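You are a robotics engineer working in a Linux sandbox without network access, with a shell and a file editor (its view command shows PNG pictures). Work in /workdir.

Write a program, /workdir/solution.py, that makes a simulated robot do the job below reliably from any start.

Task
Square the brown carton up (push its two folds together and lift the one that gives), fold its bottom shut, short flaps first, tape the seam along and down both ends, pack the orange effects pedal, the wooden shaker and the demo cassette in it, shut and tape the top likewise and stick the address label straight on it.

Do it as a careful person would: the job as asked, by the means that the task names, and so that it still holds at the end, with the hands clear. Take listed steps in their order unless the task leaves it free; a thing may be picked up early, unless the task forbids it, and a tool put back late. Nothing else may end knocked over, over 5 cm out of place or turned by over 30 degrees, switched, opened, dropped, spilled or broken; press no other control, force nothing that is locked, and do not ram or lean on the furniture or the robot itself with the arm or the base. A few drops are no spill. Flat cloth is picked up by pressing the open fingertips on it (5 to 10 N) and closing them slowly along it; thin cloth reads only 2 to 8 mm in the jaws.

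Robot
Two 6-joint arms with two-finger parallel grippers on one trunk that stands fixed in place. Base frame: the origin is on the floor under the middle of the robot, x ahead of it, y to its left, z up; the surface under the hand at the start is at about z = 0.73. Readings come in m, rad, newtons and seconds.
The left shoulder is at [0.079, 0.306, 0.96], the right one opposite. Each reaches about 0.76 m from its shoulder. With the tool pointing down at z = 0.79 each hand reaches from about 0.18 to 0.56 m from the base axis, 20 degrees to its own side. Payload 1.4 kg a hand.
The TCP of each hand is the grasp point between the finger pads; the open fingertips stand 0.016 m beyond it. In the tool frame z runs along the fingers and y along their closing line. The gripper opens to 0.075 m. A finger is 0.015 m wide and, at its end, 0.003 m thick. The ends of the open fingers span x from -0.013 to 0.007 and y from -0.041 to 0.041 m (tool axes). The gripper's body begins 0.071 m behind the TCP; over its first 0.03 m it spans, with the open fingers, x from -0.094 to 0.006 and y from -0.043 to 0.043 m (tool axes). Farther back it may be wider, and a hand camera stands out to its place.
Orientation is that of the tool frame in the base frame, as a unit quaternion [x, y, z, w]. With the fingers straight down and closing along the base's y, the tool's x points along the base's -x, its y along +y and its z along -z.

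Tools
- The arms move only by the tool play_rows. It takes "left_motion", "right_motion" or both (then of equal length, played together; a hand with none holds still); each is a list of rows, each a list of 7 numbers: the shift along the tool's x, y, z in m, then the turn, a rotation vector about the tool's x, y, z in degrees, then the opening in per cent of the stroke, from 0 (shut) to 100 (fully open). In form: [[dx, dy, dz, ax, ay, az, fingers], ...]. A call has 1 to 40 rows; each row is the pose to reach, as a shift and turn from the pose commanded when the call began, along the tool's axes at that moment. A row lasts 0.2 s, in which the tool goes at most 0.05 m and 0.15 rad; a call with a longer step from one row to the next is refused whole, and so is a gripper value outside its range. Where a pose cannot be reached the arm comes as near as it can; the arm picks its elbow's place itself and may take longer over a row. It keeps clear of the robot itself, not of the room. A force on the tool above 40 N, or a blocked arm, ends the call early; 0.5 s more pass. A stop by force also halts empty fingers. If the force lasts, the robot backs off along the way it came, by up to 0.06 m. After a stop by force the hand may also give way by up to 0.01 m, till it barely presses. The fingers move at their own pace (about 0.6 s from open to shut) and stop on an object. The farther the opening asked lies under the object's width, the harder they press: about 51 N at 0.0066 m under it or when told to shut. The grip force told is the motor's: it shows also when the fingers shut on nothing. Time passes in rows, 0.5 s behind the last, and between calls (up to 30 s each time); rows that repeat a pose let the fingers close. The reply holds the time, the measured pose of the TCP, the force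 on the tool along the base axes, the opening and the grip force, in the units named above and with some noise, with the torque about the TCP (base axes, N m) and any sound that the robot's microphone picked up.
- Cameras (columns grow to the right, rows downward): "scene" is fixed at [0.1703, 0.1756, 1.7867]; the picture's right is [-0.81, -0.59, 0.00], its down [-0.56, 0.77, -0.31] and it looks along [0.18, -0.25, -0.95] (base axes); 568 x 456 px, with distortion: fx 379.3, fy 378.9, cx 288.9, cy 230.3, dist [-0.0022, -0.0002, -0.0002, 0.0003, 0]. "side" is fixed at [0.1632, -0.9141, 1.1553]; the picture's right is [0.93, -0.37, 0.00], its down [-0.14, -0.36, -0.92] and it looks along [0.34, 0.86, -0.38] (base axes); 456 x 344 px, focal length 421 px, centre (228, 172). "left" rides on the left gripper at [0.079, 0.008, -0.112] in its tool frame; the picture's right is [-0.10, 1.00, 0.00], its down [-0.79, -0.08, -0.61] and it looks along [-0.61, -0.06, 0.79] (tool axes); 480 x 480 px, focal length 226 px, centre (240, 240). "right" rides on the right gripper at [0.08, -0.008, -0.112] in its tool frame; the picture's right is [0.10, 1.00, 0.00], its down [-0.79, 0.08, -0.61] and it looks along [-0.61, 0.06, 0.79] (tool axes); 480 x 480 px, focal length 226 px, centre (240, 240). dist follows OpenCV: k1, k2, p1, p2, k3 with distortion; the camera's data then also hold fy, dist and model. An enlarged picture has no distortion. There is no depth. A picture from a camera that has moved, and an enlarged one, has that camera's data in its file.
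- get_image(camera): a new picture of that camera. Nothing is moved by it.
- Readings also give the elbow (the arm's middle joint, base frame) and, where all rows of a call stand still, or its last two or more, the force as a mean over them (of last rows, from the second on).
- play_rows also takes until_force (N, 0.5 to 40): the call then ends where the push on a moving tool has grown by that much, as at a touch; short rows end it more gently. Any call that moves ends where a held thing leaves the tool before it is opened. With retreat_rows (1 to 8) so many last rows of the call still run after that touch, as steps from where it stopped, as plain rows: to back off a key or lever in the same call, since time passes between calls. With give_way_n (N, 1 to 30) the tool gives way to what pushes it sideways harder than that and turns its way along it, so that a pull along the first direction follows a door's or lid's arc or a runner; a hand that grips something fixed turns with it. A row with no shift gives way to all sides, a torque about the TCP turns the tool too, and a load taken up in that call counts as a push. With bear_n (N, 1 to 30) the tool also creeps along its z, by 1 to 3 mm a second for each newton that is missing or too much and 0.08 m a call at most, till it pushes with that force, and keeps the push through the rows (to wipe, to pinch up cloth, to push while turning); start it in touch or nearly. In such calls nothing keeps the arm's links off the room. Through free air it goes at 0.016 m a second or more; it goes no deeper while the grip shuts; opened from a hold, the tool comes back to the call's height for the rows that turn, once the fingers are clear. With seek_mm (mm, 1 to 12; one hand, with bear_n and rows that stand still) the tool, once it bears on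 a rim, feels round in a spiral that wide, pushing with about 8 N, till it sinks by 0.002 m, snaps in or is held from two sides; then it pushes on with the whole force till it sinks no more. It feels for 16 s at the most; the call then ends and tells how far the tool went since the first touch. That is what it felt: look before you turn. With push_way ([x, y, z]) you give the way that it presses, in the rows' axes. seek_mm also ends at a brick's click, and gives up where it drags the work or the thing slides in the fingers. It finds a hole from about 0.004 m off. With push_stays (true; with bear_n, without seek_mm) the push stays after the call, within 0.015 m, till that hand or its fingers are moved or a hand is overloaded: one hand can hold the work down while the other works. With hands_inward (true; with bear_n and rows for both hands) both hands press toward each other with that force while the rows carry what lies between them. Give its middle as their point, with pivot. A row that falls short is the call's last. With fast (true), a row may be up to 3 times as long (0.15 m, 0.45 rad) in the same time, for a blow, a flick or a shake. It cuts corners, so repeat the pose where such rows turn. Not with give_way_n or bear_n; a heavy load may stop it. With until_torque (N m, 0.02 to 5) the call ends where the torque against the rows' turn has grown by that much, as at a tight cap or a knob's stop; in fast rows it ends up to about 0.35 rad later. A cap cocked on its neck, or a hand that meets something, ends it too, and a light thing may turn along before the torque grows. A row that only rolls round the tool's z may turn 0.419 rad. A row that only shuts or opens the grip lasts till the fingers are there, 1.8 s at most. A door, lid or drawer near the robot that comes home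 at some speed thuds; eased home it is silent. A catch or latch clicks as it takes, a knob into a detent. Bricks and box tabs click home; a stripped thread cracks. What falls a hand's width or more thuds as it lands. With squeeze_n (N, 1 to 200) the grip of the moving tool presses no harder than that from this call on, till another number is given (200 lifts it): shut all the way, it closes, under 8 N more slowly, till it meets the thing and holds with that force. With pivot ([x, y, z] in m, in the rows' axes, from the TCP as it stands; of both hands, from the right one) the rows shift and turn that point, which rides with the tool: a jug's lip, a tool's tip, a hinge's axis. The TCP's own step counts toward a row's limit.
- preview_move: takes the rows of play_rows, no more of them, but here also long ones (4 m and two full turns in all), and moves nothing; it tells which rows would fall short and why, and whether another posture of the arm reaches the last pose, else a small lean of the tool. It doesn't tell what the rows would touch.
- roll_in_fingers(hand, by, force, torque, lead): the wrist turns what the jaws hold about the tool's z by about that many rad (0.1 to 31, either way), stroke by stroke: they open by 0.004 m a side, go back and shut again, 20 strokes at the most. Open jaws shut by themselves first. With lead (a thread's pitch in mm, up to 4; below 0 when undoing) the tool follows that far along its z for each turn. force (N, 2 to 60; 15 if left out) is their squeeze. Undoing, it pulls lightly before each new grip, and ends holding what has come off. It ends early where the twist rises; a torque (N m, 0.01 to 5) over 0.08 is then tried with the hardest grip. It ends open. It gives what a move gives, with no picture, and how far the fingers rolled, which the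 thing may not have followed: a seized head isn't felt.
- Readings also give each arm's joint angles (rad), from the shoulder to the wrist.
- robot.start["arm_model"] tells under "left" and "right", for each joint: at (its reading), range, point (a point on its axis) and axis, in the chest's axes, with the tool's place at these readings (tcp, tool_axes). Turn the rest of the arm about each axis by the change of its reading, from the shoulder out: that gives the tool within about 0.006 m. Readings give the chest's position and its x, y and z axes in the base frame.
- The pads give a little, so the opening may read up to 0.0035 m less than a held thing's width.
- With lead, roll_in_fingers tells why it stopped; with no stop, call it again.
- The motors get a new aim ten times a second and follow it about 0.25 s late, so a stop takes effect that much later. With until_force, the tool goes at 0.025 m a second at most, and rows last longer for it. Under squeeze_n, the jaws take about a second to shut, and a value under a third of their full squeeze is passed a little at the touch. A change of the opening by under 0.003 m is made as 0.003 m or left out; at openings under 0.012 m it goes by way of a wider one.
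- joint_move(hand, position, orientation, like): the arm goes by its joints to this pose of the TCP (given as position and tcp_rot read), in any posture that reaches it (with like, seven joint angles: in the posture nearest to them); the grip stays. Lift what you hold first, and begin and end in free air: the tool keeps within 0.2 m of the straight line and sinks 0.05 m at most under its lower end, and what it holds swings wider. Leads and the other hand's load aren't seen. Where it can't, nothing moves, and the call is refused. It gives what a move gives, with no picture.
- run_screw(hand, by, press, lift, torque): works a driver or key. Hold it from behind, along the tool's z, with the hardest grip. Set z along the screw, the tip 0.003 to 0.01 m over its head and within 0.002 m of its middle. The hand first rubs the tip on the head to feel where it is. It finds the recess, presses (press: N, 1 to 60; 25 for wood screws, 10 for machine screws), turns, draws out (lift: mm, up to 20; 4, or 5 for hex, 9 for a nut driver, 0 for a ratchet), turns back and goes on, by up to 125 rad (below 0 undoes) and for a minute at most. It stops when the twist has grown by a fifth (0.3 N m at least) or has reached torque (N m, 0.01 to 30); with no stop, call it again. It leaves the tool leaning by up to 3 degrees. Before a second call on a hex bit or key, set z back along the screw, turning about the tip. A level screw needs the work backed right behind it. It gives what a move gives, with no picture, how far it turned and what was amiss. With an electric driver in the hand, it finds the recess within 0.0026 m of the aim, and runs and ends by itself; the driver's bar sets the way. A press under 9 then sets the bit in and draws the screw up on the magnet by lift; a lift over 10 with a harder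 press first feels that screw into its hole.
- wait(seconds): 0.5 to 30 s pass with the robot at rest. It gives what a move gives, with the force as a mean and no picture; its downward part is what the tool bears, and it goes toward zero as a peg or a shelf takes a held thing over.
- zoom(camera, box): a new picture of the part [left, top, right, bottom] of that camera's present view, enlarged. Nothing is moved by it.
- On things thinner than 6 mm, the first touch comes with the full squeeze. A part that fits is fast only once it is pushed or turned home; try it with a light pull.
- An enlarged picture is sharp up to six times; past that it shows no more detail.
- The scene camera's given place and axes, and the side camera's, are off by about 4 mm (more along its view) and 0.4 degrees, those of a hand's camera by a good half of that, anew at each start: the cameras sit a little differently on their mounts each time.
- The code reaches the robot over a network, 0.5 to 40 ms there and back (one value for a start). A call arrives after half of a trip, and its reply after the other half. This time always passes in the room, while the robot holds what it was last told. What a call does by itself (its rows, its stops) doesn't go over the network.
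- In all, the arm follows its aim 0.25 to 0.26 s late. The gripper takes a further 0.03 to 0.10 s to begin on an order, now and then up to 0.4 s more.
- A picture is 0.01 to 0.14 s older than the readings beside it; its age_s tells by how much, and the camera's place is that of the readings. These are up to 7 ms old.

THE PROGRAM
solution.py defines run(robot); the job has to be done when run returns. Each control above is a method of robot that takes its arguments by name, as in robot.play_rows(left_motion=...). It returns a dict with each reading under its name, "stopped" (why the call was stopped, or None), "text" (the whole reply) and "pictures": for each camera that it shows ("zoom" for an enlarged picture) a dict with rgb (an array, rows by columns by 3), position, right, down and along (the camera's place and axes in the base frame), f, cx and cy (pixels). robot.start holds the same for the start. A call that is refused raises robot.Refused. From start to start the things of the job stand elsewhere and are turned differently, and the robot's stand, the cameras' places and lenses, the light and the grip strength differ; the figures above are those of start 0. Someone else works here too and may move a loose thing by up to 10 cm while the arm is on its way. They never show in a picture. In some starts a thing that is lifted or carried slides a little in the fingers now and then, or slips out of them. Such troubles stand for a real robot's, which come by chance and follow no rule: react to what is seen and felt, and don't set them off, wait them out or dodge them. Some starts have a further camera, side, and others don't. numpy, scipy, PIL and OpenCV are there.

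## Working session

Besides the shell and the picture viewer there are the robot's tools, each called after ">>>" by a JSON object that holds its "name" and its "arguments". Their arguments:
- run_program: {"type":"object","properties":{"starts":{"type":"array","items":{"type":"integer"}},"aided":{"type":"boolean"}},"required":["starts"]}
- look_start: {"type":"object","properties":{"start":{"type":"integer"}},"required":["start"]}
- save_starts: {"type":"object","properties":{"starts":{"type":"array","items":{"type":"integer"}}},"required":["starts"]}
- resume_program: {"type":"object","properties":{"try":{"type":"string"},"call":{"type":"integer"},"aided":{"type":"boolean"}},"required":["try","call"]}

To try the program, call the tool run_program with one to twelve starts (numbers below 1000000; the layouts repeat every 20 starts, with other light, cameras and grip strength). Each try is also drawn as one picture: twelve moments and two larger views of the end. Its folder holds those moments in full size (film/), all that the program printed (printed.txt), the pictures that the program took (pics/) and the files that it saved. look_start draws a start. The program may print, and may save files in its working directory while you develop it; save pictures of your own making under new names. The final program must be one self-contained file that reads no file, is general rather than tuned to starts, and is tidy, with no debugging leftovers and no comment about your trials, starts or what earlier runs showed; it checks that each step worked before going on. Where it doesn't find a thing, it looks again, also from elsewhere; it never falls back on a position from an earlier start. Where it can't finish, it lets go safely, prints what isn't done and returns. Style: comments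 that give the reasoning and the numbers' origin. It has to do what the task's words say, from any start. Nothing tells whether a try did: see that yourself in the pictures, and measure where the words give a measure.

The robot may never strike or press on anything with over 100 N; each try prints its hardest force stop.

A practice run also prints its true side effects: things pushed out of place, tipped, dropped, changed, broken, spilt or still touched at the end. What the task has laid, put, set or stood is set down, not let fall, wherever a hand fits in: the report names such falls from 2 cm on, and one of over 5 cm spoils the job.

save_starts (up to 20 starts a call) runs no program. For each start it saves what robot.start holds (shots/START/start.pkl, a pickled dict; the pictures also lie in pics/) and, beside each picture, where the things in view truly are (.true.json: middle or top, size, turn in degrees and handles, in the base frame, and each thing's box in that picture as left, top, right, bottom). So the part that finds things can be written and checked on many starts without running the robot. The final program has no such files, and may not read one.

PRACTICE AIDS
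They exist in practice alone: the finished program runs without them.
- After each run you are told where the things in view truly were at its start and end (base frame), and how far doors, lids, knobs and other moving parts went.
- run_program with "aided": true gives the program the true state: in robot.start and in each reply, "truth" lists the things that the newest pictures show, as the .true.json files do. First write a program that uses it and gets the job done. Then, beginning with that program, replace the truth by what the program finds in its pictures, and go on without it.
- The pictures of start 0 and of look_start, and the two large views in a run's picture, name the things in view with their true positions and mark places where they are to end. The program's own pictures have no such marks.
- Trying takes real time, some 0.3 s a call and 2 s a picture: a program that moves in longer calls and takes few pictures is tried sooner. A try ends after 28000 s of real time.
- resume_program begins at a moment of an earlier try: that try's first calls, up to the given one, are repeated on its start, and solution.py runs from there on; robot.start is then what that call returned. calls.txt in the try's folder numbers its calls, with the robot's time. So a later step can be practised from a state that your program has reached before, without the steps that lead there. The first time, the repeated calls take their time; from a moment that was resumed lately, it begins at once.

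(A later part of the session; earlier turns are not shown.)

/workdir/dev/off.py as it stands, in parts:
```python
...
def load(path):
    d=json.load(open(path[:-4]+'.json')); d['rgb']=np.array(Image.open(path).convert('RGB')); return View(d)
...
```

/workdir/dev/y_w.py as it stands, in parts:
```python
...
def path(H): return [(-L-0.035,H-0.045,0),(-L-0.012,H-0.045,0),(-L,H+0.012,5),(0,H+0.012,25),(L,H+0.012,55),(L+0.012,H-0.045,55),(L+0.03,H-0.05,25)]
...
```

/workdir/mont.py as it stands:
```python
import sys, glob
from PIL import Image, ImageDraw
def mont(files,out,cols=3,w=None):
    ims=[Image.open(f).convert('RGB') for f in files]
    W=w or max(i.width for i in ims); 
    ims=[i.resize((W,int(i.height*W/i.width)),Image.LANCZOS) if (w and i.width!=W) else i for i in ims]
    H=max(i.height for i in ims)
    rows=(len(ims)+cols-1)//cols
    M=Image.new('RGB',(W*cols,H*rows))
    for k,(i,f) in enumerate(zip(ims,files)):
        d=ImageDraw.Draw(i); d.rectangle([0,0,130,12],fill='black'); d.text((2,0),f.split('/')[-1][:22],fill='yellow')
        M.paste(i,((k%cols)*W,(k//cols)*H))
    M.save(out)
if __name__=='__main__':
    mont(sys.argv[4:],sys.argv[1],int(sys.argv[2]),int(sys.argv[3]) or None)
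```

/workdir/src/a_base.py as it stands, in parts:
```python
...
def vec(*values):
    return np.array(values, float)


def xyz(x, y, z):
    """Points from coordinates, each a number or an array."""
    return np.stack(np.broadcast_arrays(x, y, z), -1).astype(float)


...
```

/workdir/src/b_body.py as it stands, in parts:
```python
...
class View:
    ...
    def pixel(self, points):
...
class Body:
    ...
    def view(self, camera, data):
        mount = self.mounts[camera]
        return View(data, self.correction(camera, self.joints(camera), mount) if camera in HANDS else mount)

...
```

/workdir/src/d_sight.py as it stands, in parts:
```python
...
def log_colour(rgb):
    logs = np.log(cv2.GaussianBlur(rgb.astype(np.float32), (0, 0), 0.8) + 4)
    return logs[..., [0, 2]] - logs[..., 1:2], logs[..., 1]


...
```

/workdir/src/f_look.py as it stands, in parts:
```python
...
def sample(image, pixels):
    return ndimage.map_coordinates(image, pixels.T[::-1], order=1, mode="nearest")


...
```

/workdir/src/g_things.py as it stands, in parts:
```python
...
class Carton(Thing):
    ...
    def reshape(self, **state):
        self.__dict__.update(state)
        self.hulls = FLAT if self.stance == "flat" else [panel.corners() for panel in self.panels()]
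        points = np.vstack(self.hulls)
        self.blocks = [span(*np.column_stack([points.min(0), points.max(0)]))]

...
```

```bash
cd /workdir; cat runs/082_start5/log.txt | cut -c1-150; d=runs/082_start5; python3 mont.py v/a.png 4 400 $d/pk*.png $d/leg_*.png
```

```text
resume /workdir/ck/388.90_1.2071_1.3008.pkl 388.90_1.2076_1.3013
[262 t=391] roll [-140.  -55.  -10.    0.    0.] [-142.   -1.  -57.] [ 0. -1.  1.]
[263 t=394] roll [-118.  -62.  -10.    2.    0.] [-120.   -1.  -62.] [ 3. -1.  1.]
[264 t=395] roll [-120.  -62.  -10.    6.    0.] [-116.   -1.  -63.] [ 6. -0.  1.]
[265 t=398] roll [-120.    0.  -10.    6.    0.] [-115.   -4.   -8.] [ 6. -0. -0.]
[266 t=398] peek leg th=88 bbf=90 fbf=90 lbf=90 rbf=90 [0.371, -0.201, 0.856] -58 90
[267 t=400] roll [-120.    4.  -10.    0.    0.] [-122.   -3.   -0.] [ 0. -0. -0.]
[268 t=401] roll [-108.   24.  -10.    0.    0.] [-109.   -2.   20.] [-0.  0. -0.]
[269 t=402] roll [-100.   18.  -10.    0.    0.] [-102.   -2.   17.] [1. 1. 1.]
[270 t=404] roll [-100.   12.  -10.    0.    7.] [-102.   -1.   12.] [1. 0. 7.]
[271 t=407] roll [-40.  12.  -8.   1.   7.] [-48.   3.  11.] [-0.  0.  8.]
[272 t=407] peek first end th=88 bbf=90 fbf=90 lbf=90 rbf=90 [0.371, -0.201, 0.856] -58 90
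[276 t=420] roll [20. 11. 15.  1.  7.] [20.  2. 11.] [ 1. -0.  7.]
[277 t=423] roll [50. 11. 35.  1.  7.] [51.  0. 10.] [ 0. -0.  6.]
[278 t=426] roll [70. 10. 55.  1.  7.] [69. -1.  8.] [0. 0. 7.]
[279 t=430] roll [85.  8. 78.  1.  7.] [82. -2.  6.] [ 1. -1.  7.]
[280 t=430] peek top th=88 bbf=90 fbf=90 lbf=90 rbf=90 [0.371, -0.201, 0.856] -58 90
anchor [0.57] [-0.06   0.04   0.179]
[283 t=437] peek anchor [-0.0631  0.0416  0.1783] [-0.3 -0.1 15. ] th=88 bbf=90 fbf=90 lbf=90 rbf=90 [0.371, -0.201, 0.856] -58 90
[284 t=438] roll [88.  6. 78.  1.  6.] [84. -3.  6.] [ 1. -1.  6.]
[285 t=439] roll [94.  6. 78.  1.  6.] [91. -3.  6.] [ 2. -1.  6.]
[286 t=440] roll [100.   6.  78.   1.   6.] [97. -2.  6.] [ 0. -0.  6.]
[287 t=441] roll [106.   6.  78.   1.   6.] [103.  -2.   6.] [ 2. -0.  6.]
[288 t=442] roll [112.   6.  78.   1.   4.] [115.   3.   2.] [-2. -1.  3.]
[289 t=443] roll [118.   6.  78.   1.   4.] [127.   6. -21.] [-0. -0.  1.]
[290 t=444] roll [127. -15.  78.  -2.   0.] [122.  -1. -16.] [-1. -0.  1.]
[291 t=446] roll [122. -15.  78.  -6.   1.] [119.  -2. -15.] [-6. -0.  1.]
[292 t=448] roll [122. -41.  64.  -6.   1.] [118.  -3. -40.] [-7.  1.  2.]
[293 t=449] roll [122. -68.  50.  -6.   1.] [118.  -2. -68.] [-5.  0.  1.]
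[294 t=449] peek second end [-0.0629  0.0417  0.1784] [ 0.3 -0.3 14. ] th=88 bbf=90 fbf=90 lbf=90 rbf=90 [0.371, -0.201, 0.856] -58 90
[295 t=451] roll [118. -68.  42.  -3.   0.] [119.   2. -67.] [-4.  0.  0.]
[296 t=453] roll [118. -68.  33.  -3.   0.] [123.  12. -56.] [-5. -0.  3.]
[297 t=456] roll [153. -68.  45.   0.   0.] [151.  -2. -70.] [ 1. -1.  1.]
[298 t=456] peek cut th=88 bbf=90 fbf=90 lbf=90 rbf=90 [0.371, -0.201, 0.856] -58 90
[309 t=484] track 0.93 [  0.436  -0.162 -58.133] 89 [90. 90. 90. 90.] | true th=88 bbf=90 fbf=90 rbf=90 [0.371, -0.201, 0.856] -58 90 err [-1.  0.  1.
[310 t=484] peek scene th=88 bbf=90 fbf=90 rbf=90 [0.371, -0.201, 0.856] -58 90
[311 t=484] peek side th=88 bbf=90 fbf=90 rbf=90 [0.371, -0.201, 0.856] -58 90
MARK tape call 320 t=510 real 134
```

View /workdir/v/a.png

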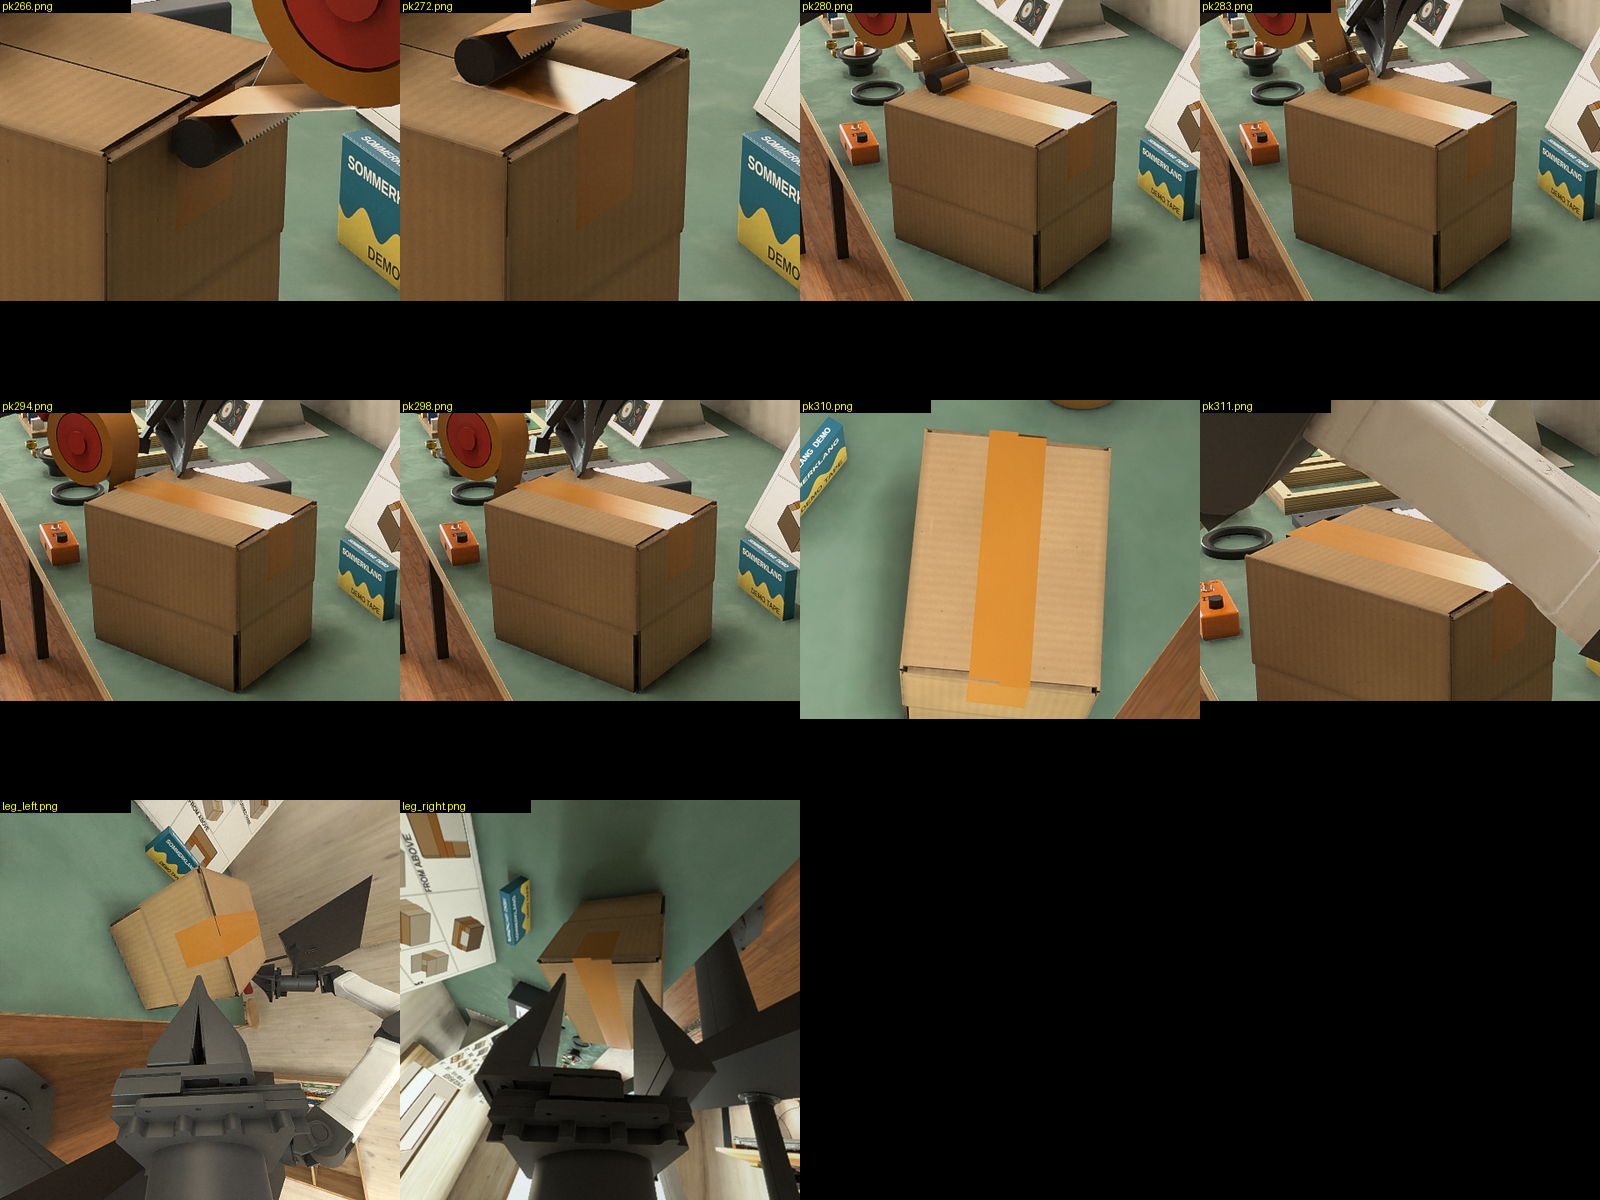

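```bash
cd /workdir; cat src/j_handle.py src/n_turn.py
```

```text
from h_survey import *

LOOSE = ("effects pedal", "shaker", "cassette", "tape gun")
GUN_WEIGHT, GUN_MIDDLE = 4.3, vec(0.025, 0, 0.029)  # N, as the arm feels it; where that acts in the gun's frame


def comfort(ease):
    """The worth of an ease: it falls steeply under a quarter (5 degrees to a joint's stop, or 8 mm of room)."""
    return np.minimum(4 * ease, 0.8 + 0.8 * ease)


def gun_grasp(flipped, lean=15.0):
    """On the handle near the roll, deep enough for the pads to bear the gun's moment; flipped: camera to the roller."""
    along = xyz(sin(lean), 0, -cos(lean))
    return Pose(vec(-0.055, -0.017, 0.029) + 0.006 * along, aim(along, vec(1 if flipped else -1, 0, 0)))


def grasps(thing):
    """Ways to take a thing from above, across its width: the tool in the thing's frame, and how much each is liked.

    A lean along the thing leaves the pads flat on it. A lean across it (the last array) tips the thing.
    """
    if thing.name == "tape gun":
        lean = vec(0, 15, 30)
        return gun_grasp(False, lean), -np.abs(lean - 15) / 100, 0 * lean
    height = thing.hulls[0][:, 2].max()
    lean, across, side = grid(np.arange(-45, 46, 15), np.arange(-40, 41, 10), (-1, 1))
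    along = xyz(sin(lean), 0, -cos(lean))
    tool = tipped(vec(0, 0, max(height - 0.028, 0.006)), aim(along, xyz(side, 0, 0)))
    return tool, -np.abs(lean) / 300 - np.abs(across) / 40, across


def tipping(thing, degrees):
    """A thing's frame, tipped about one of its long lower edges."""
    edge = xyz(0, -np.sign(degrees) * thing.blocks[0].half[1], 0)
    return Pose(edge, turn(vec(1, 0, 0), degrees)) * Pose(-edge)


class Handler(Surveyor):
    """Touching, taking and putting down."""

    def __init__(self, robot):
        super().__init__(robot)
        self.held = {}  # hand: (thing, the tool in the thing's frame)
        self.zone = []  # the room that the work on the carton will need

    def pressing(self, hand, pose, force):
        """The command for fingertips that are at `pose` and exert `force`."""
        return self.arm[hand].pushing(pose, (force, pose(0, 0, TIP)))

    def tip(self, hand):
        return self.pose(hand)(0, 0, TIP)

    def settle(self, hand, pose, command=None):
        """Go to a pose in free air, and take out the 2 to 4 mm that the joints' friction leaves."""
        self.glide({hand: command or pose}, speed=0.08, hold=1)
        for _ in range(2):
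            miss = pose.p - self.pose(hand).p
            if np.linalg.norm(miss) < 0.0015:
                break
            self.glide({hand: self.cmd[hand].moved(np.clip(miss, -0.008, 0.008))}, hold=1)

    def land(self, hand, pose):
        """Set the fingertips down on what should lie at `pose`; returns how much higher it does."""
        for depth in (0.012, 0.02, 0.028):  # the arm gives about 2 mm to a newton
            self.move({hand: pose.moved(-depth * UP)}, speed=0.06)
            if self.force(hand)[2] > 3:
                break
        return (self.tip(hand) - pose(0, 0, TIP))[2]

    def fixed(self):
        return self.obstacles(self.carton, *(self.things[name] for name in LOOSE))[1:]

    def rate(self, stations, far):
        """The ease of each of several plans; a station is (hand, its pose in each plan, opening, what it works on)."""
        return np.min([np.minimum(self.ease(hand, poses, far, [BENCH_TOP] + near, opening), 1.0)
                       for hand, poses, opening, near in stations], 0)

    def styles_for(self, stations, count, liking):
        """For each of `count` plans, the style that suits one hand best; stations(plans, styles) gives its poses."""
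        plan, style = grid(np.arange(count), np.arange(len(liking)))
        own = stations(plan, style)
        ease = self.rate(own, self.fixed())
        roomy = self.rate(own, self.obstacles(self.carton)[1:]) > np.minimum(0.3, ease - 0.01)
        return (comfort(ease) + liking[style] + 0.8 * roomy).reshape(count, -1).argmax(1)

    def judge(self, stations, swept=None):
        """The worth of each of several plans: its ease, less 0.8 for each loose thing that would have to give way.

        `swept` holds, for each plan, the balls that the carton or the gun goes through.
        """
        def scores(far):
            ease = self.rate(stations, far)
            return ease if swept is None else np.minimum(ease, clearance(swept, far + self.trunk) / 0.03)

        alone = scores(self.fixed())
        each = np.array([alone] + [scores(thing.solid()) for thing in self.on_bench() if thing.name in LOOSE])
        blocking = each < np.minimum(0.3, alone)
        ease = np.where(blocking, 1, each).min(0)
        return comfort(ease) - 0.8 * blocking.sum(0), ease

    def room_for(self, stations, k, swept=None):
        """All that plan k goes through, as an obstacle."""
        balls = [arm_balls(self.arm[h], self.arm[h].solve(poses[k])[0], self.carried(h, w)) for h, poses, w, _ in stations]
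        return Cloud("work", np.vstack(balls + ([] if swept is None else [swept[k]])))

    def arrange(self, stations, liking, swept=None):
        """Choose one of the plans for some work on the carton, and put aside the loose things that are in its way."""
        worth, ease = self.judge(stations, swept)
        k = int((worth + liking).argmax())
        log("arrange", k, round(ease[k], 2), round(worth[k], 2), [round(float(self.rate([(h, p[k], w, n)], self.fixed())), 2) for h, p, w, n in stations])  #D
        if ease[k] < 0:
            raise Failed("there is no room for the hands")
        keep_off = [self.room_for(stations, k, swept)] + self.zone
        for thing in self.on_bench():
            balls = np.vstack([block.balls(0.004) for block in thing.solid()]) if thing.name in LOOSE else None
            if balls is not None and clearance(balls, keep_off) < 0.005:
                self.put_aside(thing, keep_off)
        return k

    def can_take(self, hand, thing, poses):
        """The ease of coming to a thing at these poses, or of leaving it."""
        stations = [(hand, pose, self.opening_for(thing), []) for pose in (poses, poses * Pose(-0.06 * UP))]
        return self.rate(stations, self.obstacles(thing)[1:])

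    def ways_to_take(self, hand, thing, choices=None):
        """(score, tool in the thing's frame, tool in the base frame) of the grasps that this hand has room for."""
        tools, liking, across = choices or grasps(thing)
        poses = thing.frame * tipping(thing, across) * tools
        ease = self.can_take(hand, thing, poses)
        scores = np.minimum(3 * ease, 0.8 + ease) + liking
        return [(scores[k], tools[k], poses[k]) for k in np.argsort(-scores) if ease[k] > 0.08]

    @staticmethod
    def opening_for(thing):
        return min(2 * thing.blocks[0].half[1] + 0.03, 0.075)

    def confirm(self, hand, thing):
        """See with a hand's camera whether a thing still lies where it did; if not, it is looked for anew."""
        others = [hull for other in self.on_bench(thing) for hull in other.shape()]
        place, match = thing.fit([self.look(hand)], place_of(thing.frame), others, (0.008, 0.008, 5))
        far, angle = thing.frame.gap(flat_pose(*place))
        log("confirm", thing.name, round(match, 2), np.round((place - place_of(thing.frame)) * (1000, 1000, 1), 1))  #D
        if match > 0.55 and far < 0.008 and angle < 6 * DEG:
            return True
        self.find(thing)
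        return False

    def take(self, hand, thing, tool, pose):
        """Grasp a thing at `pose` and lift it a little. False if it has been moved or wasn't caught."""
        above = pose * Pose(-0.06 * UP)
        self.move({hand: [self.opening_for(thing)]})
        self.travel(hand, above, self.obstacles())
        self.settle(hand, above)
        if not self.confirm(hand, thing):
            return False
        self.move({hand: self.cmd[hand] * Pose(0.06 * UP)}, speed=0.08, hold=1)
        self.move({hand: [0.0]}, hold=4, squeeze_n=200)
        self.held[hand] = (thing, tool)
        self.load[hand] = placed(np.vstack([block.balls(min(block.half.min(), 0.016)) for block in thing.blocks]), tool.inv())
        self.last_seen, thing.frame = thing.frame, None
        self.move({hand: self.bearing_load(hand, pose.moved(0.03 * UP))}, speed=0.06, hold=1)
        self.check_hold(hand)
        return True

    def bearing_load(self, hand, pose, *loads):
        """The command for a hand that holds something; only the gun is heavy enough to bend the arm."""
        thing, tool = self.held[hand]
        weight = GUN_WEIGHT if thing.name == "tape gun" else 0.5
        return self.arm[hand].pushing(pose, (weight * UP, (pose * tool.inv())(GUN_MIDDLE)), *loads)

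    def check_hold(self, hand):
        if self.width(hand) < 0.01:
            raise Slipped(f"the {self.held[hand][0].name} is not in the hand")

    def let_go(self, hand, frame):
        thing, _ = self.held.pop(hand)
        thing.frame, self.load[hand] = frame, np.zeros((0, 4))

    def put(self, hand, frame):
        """Set what a hand holds down on the bench."""
        thing, tool = self.held[hand]
        pose = frame * tool
        self.travel(hand, self.bearing_load(hand, pose.moved(0.035 * UP)), self.obstacles(), speed=0.15)
        self.check_hold(hand)
        self.settle(hand, pose.moved(0.012 * UP), self.bearing_load(hand, pose.moved(0.012 * UP)))
        self.move({hand: pose.moved(-0.004 * UP)}, speed=0.04, hold=1)
        self.move({hand: [self.opening_for(thing)]}, hold=3)
        self.let_go(hand, frame)
        self.glide({hand: pose * Pose(-0.06 * UP)}, speed=0.1)

    def free_places(self, thing, keep_off):
        """Frames, on a 2 cm grid, where a thing lies well on the bench and has room around it."""
        frames = flat_pose(*grid(np.arange(0.2, 0.7, 0.02), np.arange(-0.66, 0.32, 0.02), np.arange(-90, 91, 15)))
        middle = frames(thing.blocks[-1 if len(thing.blocks) == 1 else 1].frame.p)
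        frames = frames[self.ground.depth(middle) > 0.06]
        balls = placed(np.vstack([block.balls(0.025) for block in thing.blocks]), frames)
        free = clearance(balls, self.obstacles(thing)[1:] + self.trunk) > 0.012
        return frames[free][clearance(balls[free], keep_off) > 0.01]

    def shift(self, thing, frames, liking, hands=HANDS):
        """Move a thing to one of these frames, as one hand can do best; again if it slips or is moved."""
        for _ in range(4):
            plans = []
            for hand in hands:
                for score, tool, pose in self.ways_to_take(hand, thing)[:6]:
                    reach = np.flatnonzero(self.arm[hand].solve(frames * tool)[1] > 0.1)
                    reach = reach[np.argsort(-liking[reach])[:150]]
                    if len(reach):
                        total = np.minimum(3 * self.can_take(hand, thing, frames[reach] * tool), 1.2) + liking[reach]
                        plans.append((score + total.max(), hand, tool, pose, frames[reach[total.argmax()]]))
            if not plans:
                raise Failed(f"the {thing.name} can't be moved")
            score, hand, tool, pose, frame = max(plans, key=lambda plan: plan[0])
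            log("shift", thing.name, hand, round(score, 2), place_of(thing.frame), place_of(frame))  #D
            try:
                if not self.take(hand, thing, tool, pose):
                    continue
                self.put(hand, frame)
            except Slipped:
                self.lost(hand)
                continue
            return self.find(thing)
        raise Failed(f"the {thing.name} could not be moved")

    def lost(self, hand):
        """After a slip: free the hand and find the thing again."""
        thing, tool = self.held[hand]
        below = place_of(self.pose(hand) * tool.inv())
        self.let_go(hand, flat_pose(*below))
        self.glide({hand: [0.075, self.pose(hand).moved(0.04 * UP)]}, speed=0.1)
        self.find(thing)

    def put_aside(self, thing, keep_off):
        frames = self.free_places(thing, keep_off)
        self.shift(thing, frames, self.liking_for(thing, frames))

    def liking_for(self, thing, frames):
        """Places nearby are liked, and for the gun those from which it can be taken for taping."""
        liking = -3 * np.linalg.norm(frames.p - thing.frame.p, axis=1)
        if thing.name == "tape gun":
            liking += 10 * np.minimum(self.arm["right"].solve(frames * gun_grasp(True))[1], 0.2)
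        return liking
from m_tape import *

# Held between two fingertips high up near its front, the carton swings with its open end toward the robot.
# Their way, in its frame: up, down till the far edge of that end stands on the bench, and in an arc round that edge.
SWING = [vec(0, -0.042, z) for z in (0.14, 0.16, 0.18)] + [vec(0, -0.022, 0.2)]
SWING += [vec(0, -0.075, up) + turn(vec(1, 0, 0), -angle) @ vec(0, -0.12, 0.14)
          for angle, up in ((60, 0.025), (60, -0.002), (70, -0.003), (80, -0.003), (90, -0.004))]
SWING_ROOM = span((-0.108, 0.108), (-0.1, 0.125), (0, 0.18))
SIDE = {"left": -1, "right": 1}


class Turner(Taper):
    """Chooses where the carton is worked on, brings it there and turns it over."""

    def work_room(self, frames, tops):
        """The stations that matter most for the choice of a work place, and the balls swept there."""
        stations, swept = [], [placed(SWING_ROOM.balls(0.02), frames)]
        for top in tops:
            own, balls = self.strip_room(frames, top)
            stations += own + [("left", holding(frames, top + rise, 55), 0.06, []) for rise in (0, 0.06)]
            swept.append(balls)
        if max(tops) > 0.15:
            for h, lean, yaw in (("left", 60, 20), ("right", 45, -40)):
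                axes = turn(UP, yaw) @ aim(vec(-SIDE[h] * sin(lean), 0, -cos(lean)), -UP)
                stations += [(h, frames * tipped(point + (SIDE[h] * 0.12, 0, 0), axes), 0.0, []) for point in SWING[::4]]
        return stations, np.concatenate(swept, -2)

    def work_places(self, tops, frames=None):
        """Frames for the standing carton, the best first, and their worth for closing it at these heights."""
        frames = frames or flat_pose(*grid(np.arange(0.38, 0.53, 0.02), np.arange(-0.32, -0.07, 0.02), np.arange(-70, -45, 4)))
        worth, ease = self.judge(*self.work_room(frames, tops))
        worth += 15 * np.minimum(self.ground.depth(frames(SWING_ROOM.corners()[::2] * 0.9)).min(-1), 0)
        # Of equally good places, those in the middle of what the arms can do leave the most room for error.
        worth -= 2 * np.linalg.norm(frames.p[:, :2] - (0.45, -0.2), axis=1) + np.abs(bearing(frames.R[..., 0]) + 57) / 100
        order = np.argsort(-worth)[:300]
        frames, worth, ease = frames[order], worth[order], ease[order]
        styles = np.array([(0.06, -45, 65, -60), (0.06, -45, 65, -30), (0.03, -45, 65, -60), (0.085, -45, 65, -45), (0.085, -30, 65, -30)], float).T
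        worth += comfort(np.min([ease] + [self.anchors(frames, top, styles)[1] for top in tops], 0)) - comfort(ease)
        order = np.argsort(-worth)[:24]
        log("places", np.round(place_of(frames[order[0]]), 3), np.round(worth[order[[0, -1]]], 2))  #D
        return frames[order], worth[order]

    def reserve(self, tops):
        """Keep the best work place free of loose things from now on."""
        stations, swept = self.work_room(self.work_places(tops)[0][:1], tops)
        self.zone = [self.room_for(stations, 0, swept)]

    def bring_to_work(self, tops):
        """Slide the carton back if it has strayed to where the gun can't follow it."""
        for _ in range(3):
            here = self.work_places(tops, Pose.stack([self.carton.frame]))[1][0]
            frames, worth = self.work_places(tops)
            if here > min(worth[0] - 0.35, 0.9):
                return
            self.drag(frames, worth)

    def lay_down(self):
        """Lay the carton, which stands on its open end, on its far wall."""
        carton = self.carton
        frame, u = carton.frame, carton.frame.R[:, 0]
        self.move({h: [0.0] for h in HANDS})
        wall = span((-0.108, 0.108), (-0.2, 0.2), (-0.05, 0.35)).within(frame)
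        tools = {}
        for h in HANDS:
            axes = frame.R @ turn(vec(0, 1, 0), SIDE[h] * 90) @ orientations(60)
            options = [self.options(h, tipped(frame(point) + SIDE[h] * 0.108 * u, axes), self.obstacles(carton), [wall], 0.0,
                                    0.3 * np.abs(axes[..., 2] @ u)) for point in SWING]
            tools[h], ease = smoothest(options, weight=2)
            log("lay", h, round(ease, 2))  #D
        self.arrange([(h, Pose.stack([pose]), 0.0, []) for h in HANDS for pose in tools[h][::4]], 0.0,
                     placed(SWING_ROOM.balls(0.02), frame)[None])

        def beside(hand, k, gap, rise=0.0):
            return tools[hand][k].moved(SIDE[hand] * gap * u + rise * UP)

        def squeezing(hand, k, force=7.0):
            return self.pressing(hand, tools[hand][k], -SIDE[hand] * force * u + 0.4 * UP)

        for h in HANDS:
            self.travel(h, beside(h, 0, 0.03, 0.02), self.obstacles())
        self.move({h: [beside(h, 0, 0.012), squeezing(h, 0, 2), squeezing(h, 0)] for h in HANDS}, speed=0.04, hold=2)
        for k in range(1, len(SWING)):
            self.move({h: squeezing(h, k) for h in HANDS}, speed=0.06)
            if k in (3, 5, 8): peek(self, f"lay {k}")  #D
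        self.move({h: [tools[h][-1], beside(h, -1, 0.03, 0.02)] for h in HANDS}, speed=0.05)
        carton.frame = frame * Pose((0, FLAP + RIM - 0.075, 0))
        carton.reshape(stance="lying", sealed=True, flaps=np.zeros(4))
        self.track()
```

```bash
cd /workdir; cat src/l_fold.py; sed -n '/def stand_up/,$p' src/k_open.py; cat t/ckl.py; cat t/r2.py
```

```text
from k_open import *

TUCKED = 165  # from here a short flap springs back to 90 degrees; above 80 it would wedge the long ones
LONG_REST = 50  # where a long flap springs back to from the level
# The stages of a fold: the flap's angle, the tool's lean, how far from the hinge the fingertip is, and the push in N.
# The creases give at 0.27 and 0.39 N m, as measured with the arm; the pushes are a little above what that takes.
SHORT_FOLD = ((0, 55, 0.051, 5), (12, 55, 0.051, 10), (25, 55, 0.051, 7), (40, 55, 0.051, 5), (55, 55, 0.051, 4.5),
              (72, 42, 0.048, 5.5), (87, 22, 0.048, 5.5), (100, 3, 0.048, 5.5))
LONG_FOLD = ((0, 55, 0.053, 7), (12, 55, 0.053, 13.5), (25, 55, 0.053, 11.5), (40, 52, 0.055, 8), (55, 45, 0.057, 7),
             (68, 28, 0.06, 8), (80, 12, 0.06, 7), (91, 0, 0.06, 9))


def stretch(camera, forward):
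    """A finger is a wedge of 42 degrees. Leaning along a flap's edge, it is crossed by that so many times farther back."""
    return np.maximum(cos(42) / cos(np.minimum(42 + camera * forward, 85)), 1 / cos(forward))


def ploughing(flap, side, camera, forward, along):
    """The stages (angle, tool, opening, downward push, where that acts) of folding a flap with one hand.

    A sideways push would slide the light carton away. So the hand comes from over the carton, and the slope of a finger
    ploughs the flap's edge inward with a force that points mostly down; later the fingertip presses on its face.
    A short flap has to go far past the level: there the other finger backs the wall, and the jaws squeeze the two.
    """
    upright = turn(flap.out, forward) @ aim(-UP, np.multiply.outer(camera, flap.along))
    shift, wide, stages = np.multiply.outer(along, flap.along), 0.062 * (side < 2), []

    def add(angle, tip, lean, opening, push, at):
        tool = tipped(tip + shift + flap.normal(lean) * opening / 2, turn(flap.along, -lean) @ upright)
        stages.append((angle, tool, opening, push, at + shift))

    for angle, lean, radius, push in SHORT_FOLD if wide else LONG_FOLD:
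        if angle < 60:
            # Farther back the finger thickens fast, which adds to its slope.
            back = np.minimum((FLAP - radius) * stretch(camera, forward), 0.035)
            thick, overlap = np.interp(back, (0.012, 0.024, 0.052), (0.005, 0.007, 0.02)), back / stretch(camera, forward)
            at, lean = flap.point(angle, FLAP, CARD / 2), lean - np.interp(thick, (0.007, 0.012), (0, 8))
            tip = at - overlap[..., None] * flap.direction(lean) + thick[..., None] * flap.normal(lean)
        else:
            tip = at = flap.point(angle, radius, 0.003)
        add(angle, tip, lean, wide, push, at)
    for angle in np.linspace(118, TUCKED, 4 if wide else 0):
        at = flap.point(angle, np.interp(angle, (100, 165), (0.048, 0.038)), CARD / 2)
        opening = (flap.hinge - at) @ flap.out + np.interp(angle, (100, 135), (0.014, 0.002))
        add(angle, at, 0, opening, 1 + 6.3 * sin(angle), at)
    return stages


class Folder(Opener):
    """Folds the flaps of the standing carton."""

    def plan_fold(self, side, flaps):
        """With the flaps at these angles: the best worth, the hand that has it, its styles, stations and likings."""
        carton = self.carton
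        if side < 2:
            styles = grid((-1, 1), np.arange(-30, 31, 10), (-0.04, -0.025, -0.01, 0.01, 0.025, 0.04))
            others = carton.parts([k for k in range(4, 8) if k != 4 + side], flaps=flaps)
        else:
            styles = grid((-1, 1), np.arange(-60, 61, 10), np.arange(-0.08, 0.081, 0.02))
            others = carton.parts([9 - side], flaps=flaps) + [carton.body()]
        styles = np.array(styles)[:, stretch(*styles[:2]) < 2.1]
        stages = ploughing(carton.flap(side), side, *styles)
        stations = {h: [(h, stages[i][1], stages[i][2], others) for i in (0, 3, 4, 5, 7, -1)] for h in HANDS}
        liking = {h: -3 * np.abs(styles[2]) - 0.5 * stretch(*styles[:2])
                  + 0.25 * np.minimum(self.arm[h].strength(stages[1][1]) - stages[1][3] - 0.5, 0) for h in HANDS}
        worth, hand = max(((self.judge(stations[h])[0] + liking[h]).max(), h) for h in HANDS)
        return worth, hand, styles, stations[hand], liking[hand]

    def fold(self, side):
        """Fold one flap in, with the hand that has the more room for it."""
        carton, flap = self.carton, self.carton.flap(side)
        _, hand, styles, stations, liking = self.plan_fold(side, carton.flaps)
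        k = self.arrange(stations, liking)
        log("fold", side, hand, [float(s[k]) for s in styles])  #D
        stages = ploughing(flap, side, *(values[k] for values in styles))
        self.make_way(hand, self.room_for(stations, k))
        self.move({hand: [stages[0][2]]}, squeeze_n=200)
        self.travel(hand, stages[0][1].moved(0.04 * UP + 0.01 * flap.out), self.obstacles())
        self.move({hand: stages[0][1]}, speed=0.08)
        done = all(self.plough(hand, flap, *stage) for stage in stages)
        if done:
            for _, tool, self.grip[hand], _, _ in stages[10:6:-1] if side < 2 else stages[6:4:-1]:
                self.move({hand: tool}, speed=0.06)
        rise = 0.1 * UP if side < 2 or not done else flap.point(45, 0.055, 0.03) - flap.point(68, 0.06)
        self.move({hand: [self.pose(hand), self.pose(hand).moved(rise)]}, speed=0.08)
        carton.flaps[side] = 90 if side < 2 else LONG_REST
        carton.reshape()
        return done

    def plough(self, hand, flap, angle, tool, opening, push, at):
        """One stage of a fold. False if the flap doesn't come along.

        The carton slides under a sideways push of 0.3 of its load. A hand that lags adds to that push, so it is
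        made to catch up by a greater load.
        """
        self.grip[hand], slant = opening, np.interp(angle, (0, 12, 25, 55, 68, 90), (0.05, 0.19, 0.14, 0.11, 0.18, 0))
        for push in np.minimum(push + vec(0, 2, 4), self.arm[hand].strength(tool)):
            stopped = self.move({hand: self.arm[hand].pushing(tool, (-push * (UP + slant * flap.out), at))},
                                speed=0.08, spin=25, hold=1 + 2 * (angle == TUCKED))
            behind, high = (self.pose(hand).p - tool.p) @ np.column_stack([flap.out, UP])
            if opening == 0 or angle in (55, TUCKED): peek(self, f"fold {angle} {push:.0f} {np.round(1000 * (self.pose(hand).p - tool.p) @ self.carton.frame.R)} {self.force(hand) @ self.carton.frame.R // 0.1 / 10}")  #D
            if stopped and "blocked" in stopped:
                return False
            if not 0 < angle < 95 or high + min(behind, 0.01) < 0.005:
                break
        return high < (0.008 if 85 < angle < 95 else 0.02)

    def make_way(self, hand, room):
        """Park the other hand if it is near the room that this one needs."""
        other = HANDS[hand == "left"]
        if clearance(arm_balls(self.arm[other], self.joints(other), self.carried(other)), [room]) < 0.06:
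            self.park(other, self.obstacles() + [room])

    def drag(self, goals, liking):
        """Pinch a long flap and slide the standing carton to one of these frames."""
        carton = self.carton
        goal, side, camera, forward = grid(np.arange(len(goals.p)), (2, 3), (-1, 1), (-30, -15, 0, 15, 30))
        flaps = [carton.flap(k, Pose()) for k in range(4)]
        tools = Pose.stack([tipped(flaps[k].point(carton.flaps[k], FLAP - 0.02),
                                   turn(flaps[k].along, -carton.flaps[k]) @ turn(flaps[k].out, lean) @ aim(-UP, way * flaps[k].along))
                            for k, way, lean in zip(side, camera, forward)])
        start, end, back = carton.frame * tools, goals[goal] * tools, Pose(-0.05 * UP)
        k = self.arrange([("right", pose, 0.024, []) for pose in (start * back, start, end, end * back)],
                         liking[goal] - np.abs(forward) / 200, placed(carton.blocks[0].balls(0.015), goals[goal]))
        log("drag", place_of(carton.frame), place_of(goals[goal[k]]), side[k], camera[k], forward[k])  #D
        self.move({"right": [0.024]})
        self.travel("right", start[k] * back, self.obstacles())
        self.settle("right", start[k])
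        self.move({"right": [0.0]}, hold=3, squeeze_n=200)
        way = [carton.frame.toward(goals[goal[k]], share) * tools[k] for share in (0.25, 0.5, 0.75, 1)]
        self.move({"right": way}, speed=0.06, spin=20, hold=2)
        self.move({"right": [0.024] * 3 + [end[k] * back]}, speed=0.08)
        carton.frame = goals[goal[k]]
        self.track()
    def stand_up(self, goals, liking):
        """Pinch the upper flap of the lying carton and lift, so that it swings up; set it down at one of `goals`."""
        carton = self.carton
        length, height, bite = carton.depth() + RIM + FLAP, 2 * SHORT * sin(carton.shear) + CARD, 0.024
        # The carton swings about the far edge of its lower wall, which slides on the bench from `start` to `end`.
        start = carton.frame * Pose((0, carton.depth(), 0))
        edge = Pose((2 * SHORT * cos(carton.shear), -length, height - CARD / 2))  # of the upper flap, from there
        shell = np.vstack([block.balls(0.015) for block in carton.blocks]) - (0, carton.depth(), 0, 0)
        # A plan: the goal; the camera's side; the tool's lean along the flap, its place on the flap, and how far
        # short of upright the carton is let go (from 31 degrees short it rocks onto its end).
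        goal, side, sway, along, short = grid(np.arange(len(goals.p)), (-1, 1), (-20, 0, 20), (-0.03, 0.0), (0, 7, 14))
        end = (goals * Pose((-SHORT * cos(carton.shear), -height / 2, 0)))[goal]
        axes = turn(vec(0, 1, 0), sway) @ aim(-UP, xyz(side, 0, 0))

        def sliding(share):
            return flat_pose(*(start.p + share * (end.p - start.p))[:, :2].T,
                             place_of(start)[2] + share * wrap(bearing(end.R[..., 0]) - place_of(start)[2]))

        def tilted(tilt, share):
            return sliding(share) * Pose(R=turn(vec(1, 0, 0), -tilt))

        def pinch(tilt, share, lean, back=0.0):
            """The tool, leaning forward, with the flap's edge between its pads."""
            point = (tilted(tilt, share) * edge)(xyz(along, 0, 0)[:, None])[:, 0]
            return tipped(point, sliding(share).R @ turn(vec(1, 0, 0), lean) @ axes) * Pose((bite - back) * UP)

        stages = [(10, 0.08, 45), (20, 0.2, 45), (32, 0.35, 45), (45, 0.54, 45), (60, 0.75, 30), (74, 0.9, 16), (90 - short, 1, short)]
        poses = [pinch(0, 0, 45, 0.05), pinch(0, 0, 45)] + [pinch(*stage) for stage in stages]
        poses += [pinch(90, 1, short), pinch(90, 1, short, 0.04)]
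        swept = np.concatenate([placed(shell, tilted(*stage[:2])) for stage in stages[1::2] + [(90, 1)]], 1)
        k = self.arrange([("right", pose, 0.04, []) for pose in poses[:2] + poses[4::2]],
                         liking[goal] - np.abs(sway) / 100 - 5 * np.abs(along) - short / 70, swept)
        log("stand", place_of(goals[goal[k]]), side[k], sway[k], along[k], short[k])  #D
        poses = [pose[k] for pose in poses]
        # Coming at 45 degrees, the upper finger takes the flap's face while the lower one passes under its edge.
        raised = bite / 2 * unit(start.R[:, 1] + UP)
        self.move({"right": [bite + 0.016]})
        self.travel("right", poses[0].moved(raised), self.obstacles())
        self.settle("right", poses[1].moved(raised))
        self.move({"right": [0.0]}, hold=6, squeeze_n=10)
        self.move({"right": poses[2:6]}, speed=0.08, spin=25)
        self.move({"right": poses[6:-2]}, speed=0.08, spin=25, squeeze_n=200, hold=1)
        self.move({"right": [0.03] * 3 + poses[-2:]}, speed=0.06)
        carton.frame = goals[goal[k]]
        carton.reshape(stance="standing")
        self.track("lying")
from off import *
import builtins, types
builtins.log=print; builtins.peek=lambda *a,**k:None; builtins.now=lambda b:''
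def load(run,name,cls):
    d=glob.glob(f'/workdir/runs/{run}*')[0]
    k=[l.split() for l in open(d+'/marks.txt') if l.split()[0]==name][-1][2]
    d,start,_,_=pickle.load(open(f'/workdir/ck/{k}.pkl','rb'))
    b=cls(types.SimpleNamespace(start=start)); b.__dict__.update(d)
    def play(rows,options):
        for h in rows[-1]: b.cmd[h],b.grip[h]=rows[-1][h]
        setq(b,{h:b.arm[h].solve(b.cmd[h])[0] for h in HANDS})
        for h in HANDS: b.state[h+'_grip_width']=b.grip[h] if h not in b.held else 0.022
        m=min(b.arm[h].solve(Pose.stack([r[h][0] for r in rows]))[1].min() for h in rows[0])
        if m<0: print('   !! out of reach',list(rows[0]),round(m,2))
    b.play=play; b.wait=lambda *a:None; b.track=lambda *a:None; b.confirm=lambda *a:True; b.find=lambda *a:None
    return b
from dbg import *
from k_open import *
import g_things
_tr=Carton.track
def tr(self,picture,ignore):
    if self is not B[0].carton: return _tr(self,picture,ignore)
    m=_tr(self,picture,ignore); b=B[0]
    log(now(b),'track',round(m,2),np.round(place_of(self.frame),3),round(self.shear),np.round(self.flaps),'| true',carton_truth(b),terr(b))
    k=f'trk{b.robot._n+OFF[0]:03d}'; keep(k,(picture.view,b.tints['scene'],picture.hidden,ignore,copy.copy(self),b.state.get('truth'))); save(k,drawn(picture.view,self.shape()))
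    return m
def terr(b):
    t=[t for t in b.state.get('truth') or [] if t['name']=='brown carton']
    if not t or b.carton.stance=='flat': return ''
    d=min((b.carton.parts([k])[0].frame.p-t[0]['centre'] for k in (2,3)),key=np.linalg.norm)
    return f"err {np.round(d*1000)} {wrap(bearing(b.carton.frame.R[:,0])-t[0]['yaw'],180):.1f}"
Carton.track=tr
B=[None]
class Dev(Opener):
    def __init__(s,r): super().__init__(r); B[0]=s
def survey(b): b.survey(); errors(b)
def stand(b):
    x=min(0.44,b.carton.frame.p[0]+0.03); b.stand_up(flat_pose(x,-0.2,-80))
def run(robot): stages(robot,Dev,[('survey',survey),('square',Opener.square),('stand',stand)])
```

```bash
cd /workdir; cat > t/q2.py <<'E'
import sys; sys.path[:0]=['/workdir/t','/workdir/src']
from off import *
np.set_printoptions(precision=2,suppress=True,linewidth=200)
for h,s in (('left',-1),('right',1)):
    p,F=pickle.load(open(f'/workdir/runs/082_start5/leg_{h}.pkl','rb'))
    tint,light=log_colour(p.view.rgb); w=tint@vec(0.25,-0.58)/0.4
    for name,pts in (('leg',[vec(s*(LONG+CARD/2),0,0.179-z) for z in np.arange(0.012,0.08,0.008)]),('top',[vec(x,0,0.179) for x in np.linspace(-0.1,0.1,11)])):
        P=np.array(pts)[:,None]+xyz(0,vec(-0.012,0.012,-0.042,0.042),0)
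        px=p.view.pixel(F(P.reshape(-1,3)))
        a=sample(w,px).reshape(-1,4); l=sample(light,px).reshape(-1,4)
        print(h,name,a[:,:2].mean(1)-a[:,2:].mean(1)); print('   light',l[:,:2].mean(1)-l[:,2:].mean(1), sample(p.hidden*1.,px).reshape(-1,4).max(1))
E
python3 t/q2.py; sed -n 1,200p src/a_base.py | grep -n "def \|^class \|^[A-Z]" | cut -c1-150
```

```text
left leg [ 0.72  0.76  0.77  0.83  0.95  1.15  0.78 -0.01 -0.  ]
   light [-0.08 -0.09 -0.1  -0.11 -0.05  0.17 -0.14  0.02  0.02] [0.   0.   0.   1.   1.   1.   1.   0.81 0.  ]
left top [0.91 0.84 0.82 0.77 0.76 0.73 0.71 0.68 0.63 0.62 0.36]
   light [-0.14 -0.15 -0.14 -0.13 -0.12 -0.12 -0.11 -0.12 -0.11 -0.1   0.04] [0. 0. 0. 0. 0. 0. 0. 0. 0. 0. 0.]
right leg [0.8  0.79 0.74 0.78 0.78 0.76 0.67 0.03 0.01]
   light [-0.13 -0.18 -0.14 -0.17 -0.15 -0.15 -0.15 -0.01 -0.01] [0. 0. 0. 0. 0. 0. 0. 0. 0.]
right top [0.14 0.06 0.15 0.25 0.34 0.43 0.45 0.49 0.54 0.61 0.58]
   light [ 0.48  0.49  0.45  0.43  0.42  0.39  0.34 -0.03 -0.09 -0.02 -0.07] [1.   1.   1.   1.   1.   1.   1.   1.   1.   1.   0.12]
11:UP = np.array([0.0, 0.0, 1.0])
12:DEG = np.pi / 180
13:HANDS = ("left", "right")
14:BENCH = 0.73  # the bench's top. The arms are calibrated against it, so it is exact in the frame used here.
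17:class Failed(Exception):
21:class Slipped(Failed):
25:def vec(*values):
29:def xyz(x, y, z):
34:def dot(a, b):
38:def unit(v):
43:def turn(axis, degrees):
48:def rotvec(matrix):
52:def sin(degrees):
56:def cos(degrees):
60:def heading(degrees):
64:def bearing(v):
68:def wrap(degrees, period=360.0):
72:class Pose:
75:    def __init__(self, p=(0, 0, 0), R=None):
80:    def stack(poses):
83:    def __getitem__(self, index):
86:    def __mul__(self, other):
89:    def __call__(self, *point):
95:    def inv(self):
99:    def moved(self, shift):
102:    def turned(self, axis, degrees, about=None):
107:    def toward(self, other, share):
111:    def gap(self, other):
116:def flat_pose(x, y, degrees):
120:def slight(error, about):
125:def aim(along, camera_side):
132:def grid(*axes):
137:class Kinematics:
147:    def __init__(self, model, chest):
165:    def corrected(self, error):
171:    def chain(self, q):
184:    def solve(self, goal):
```

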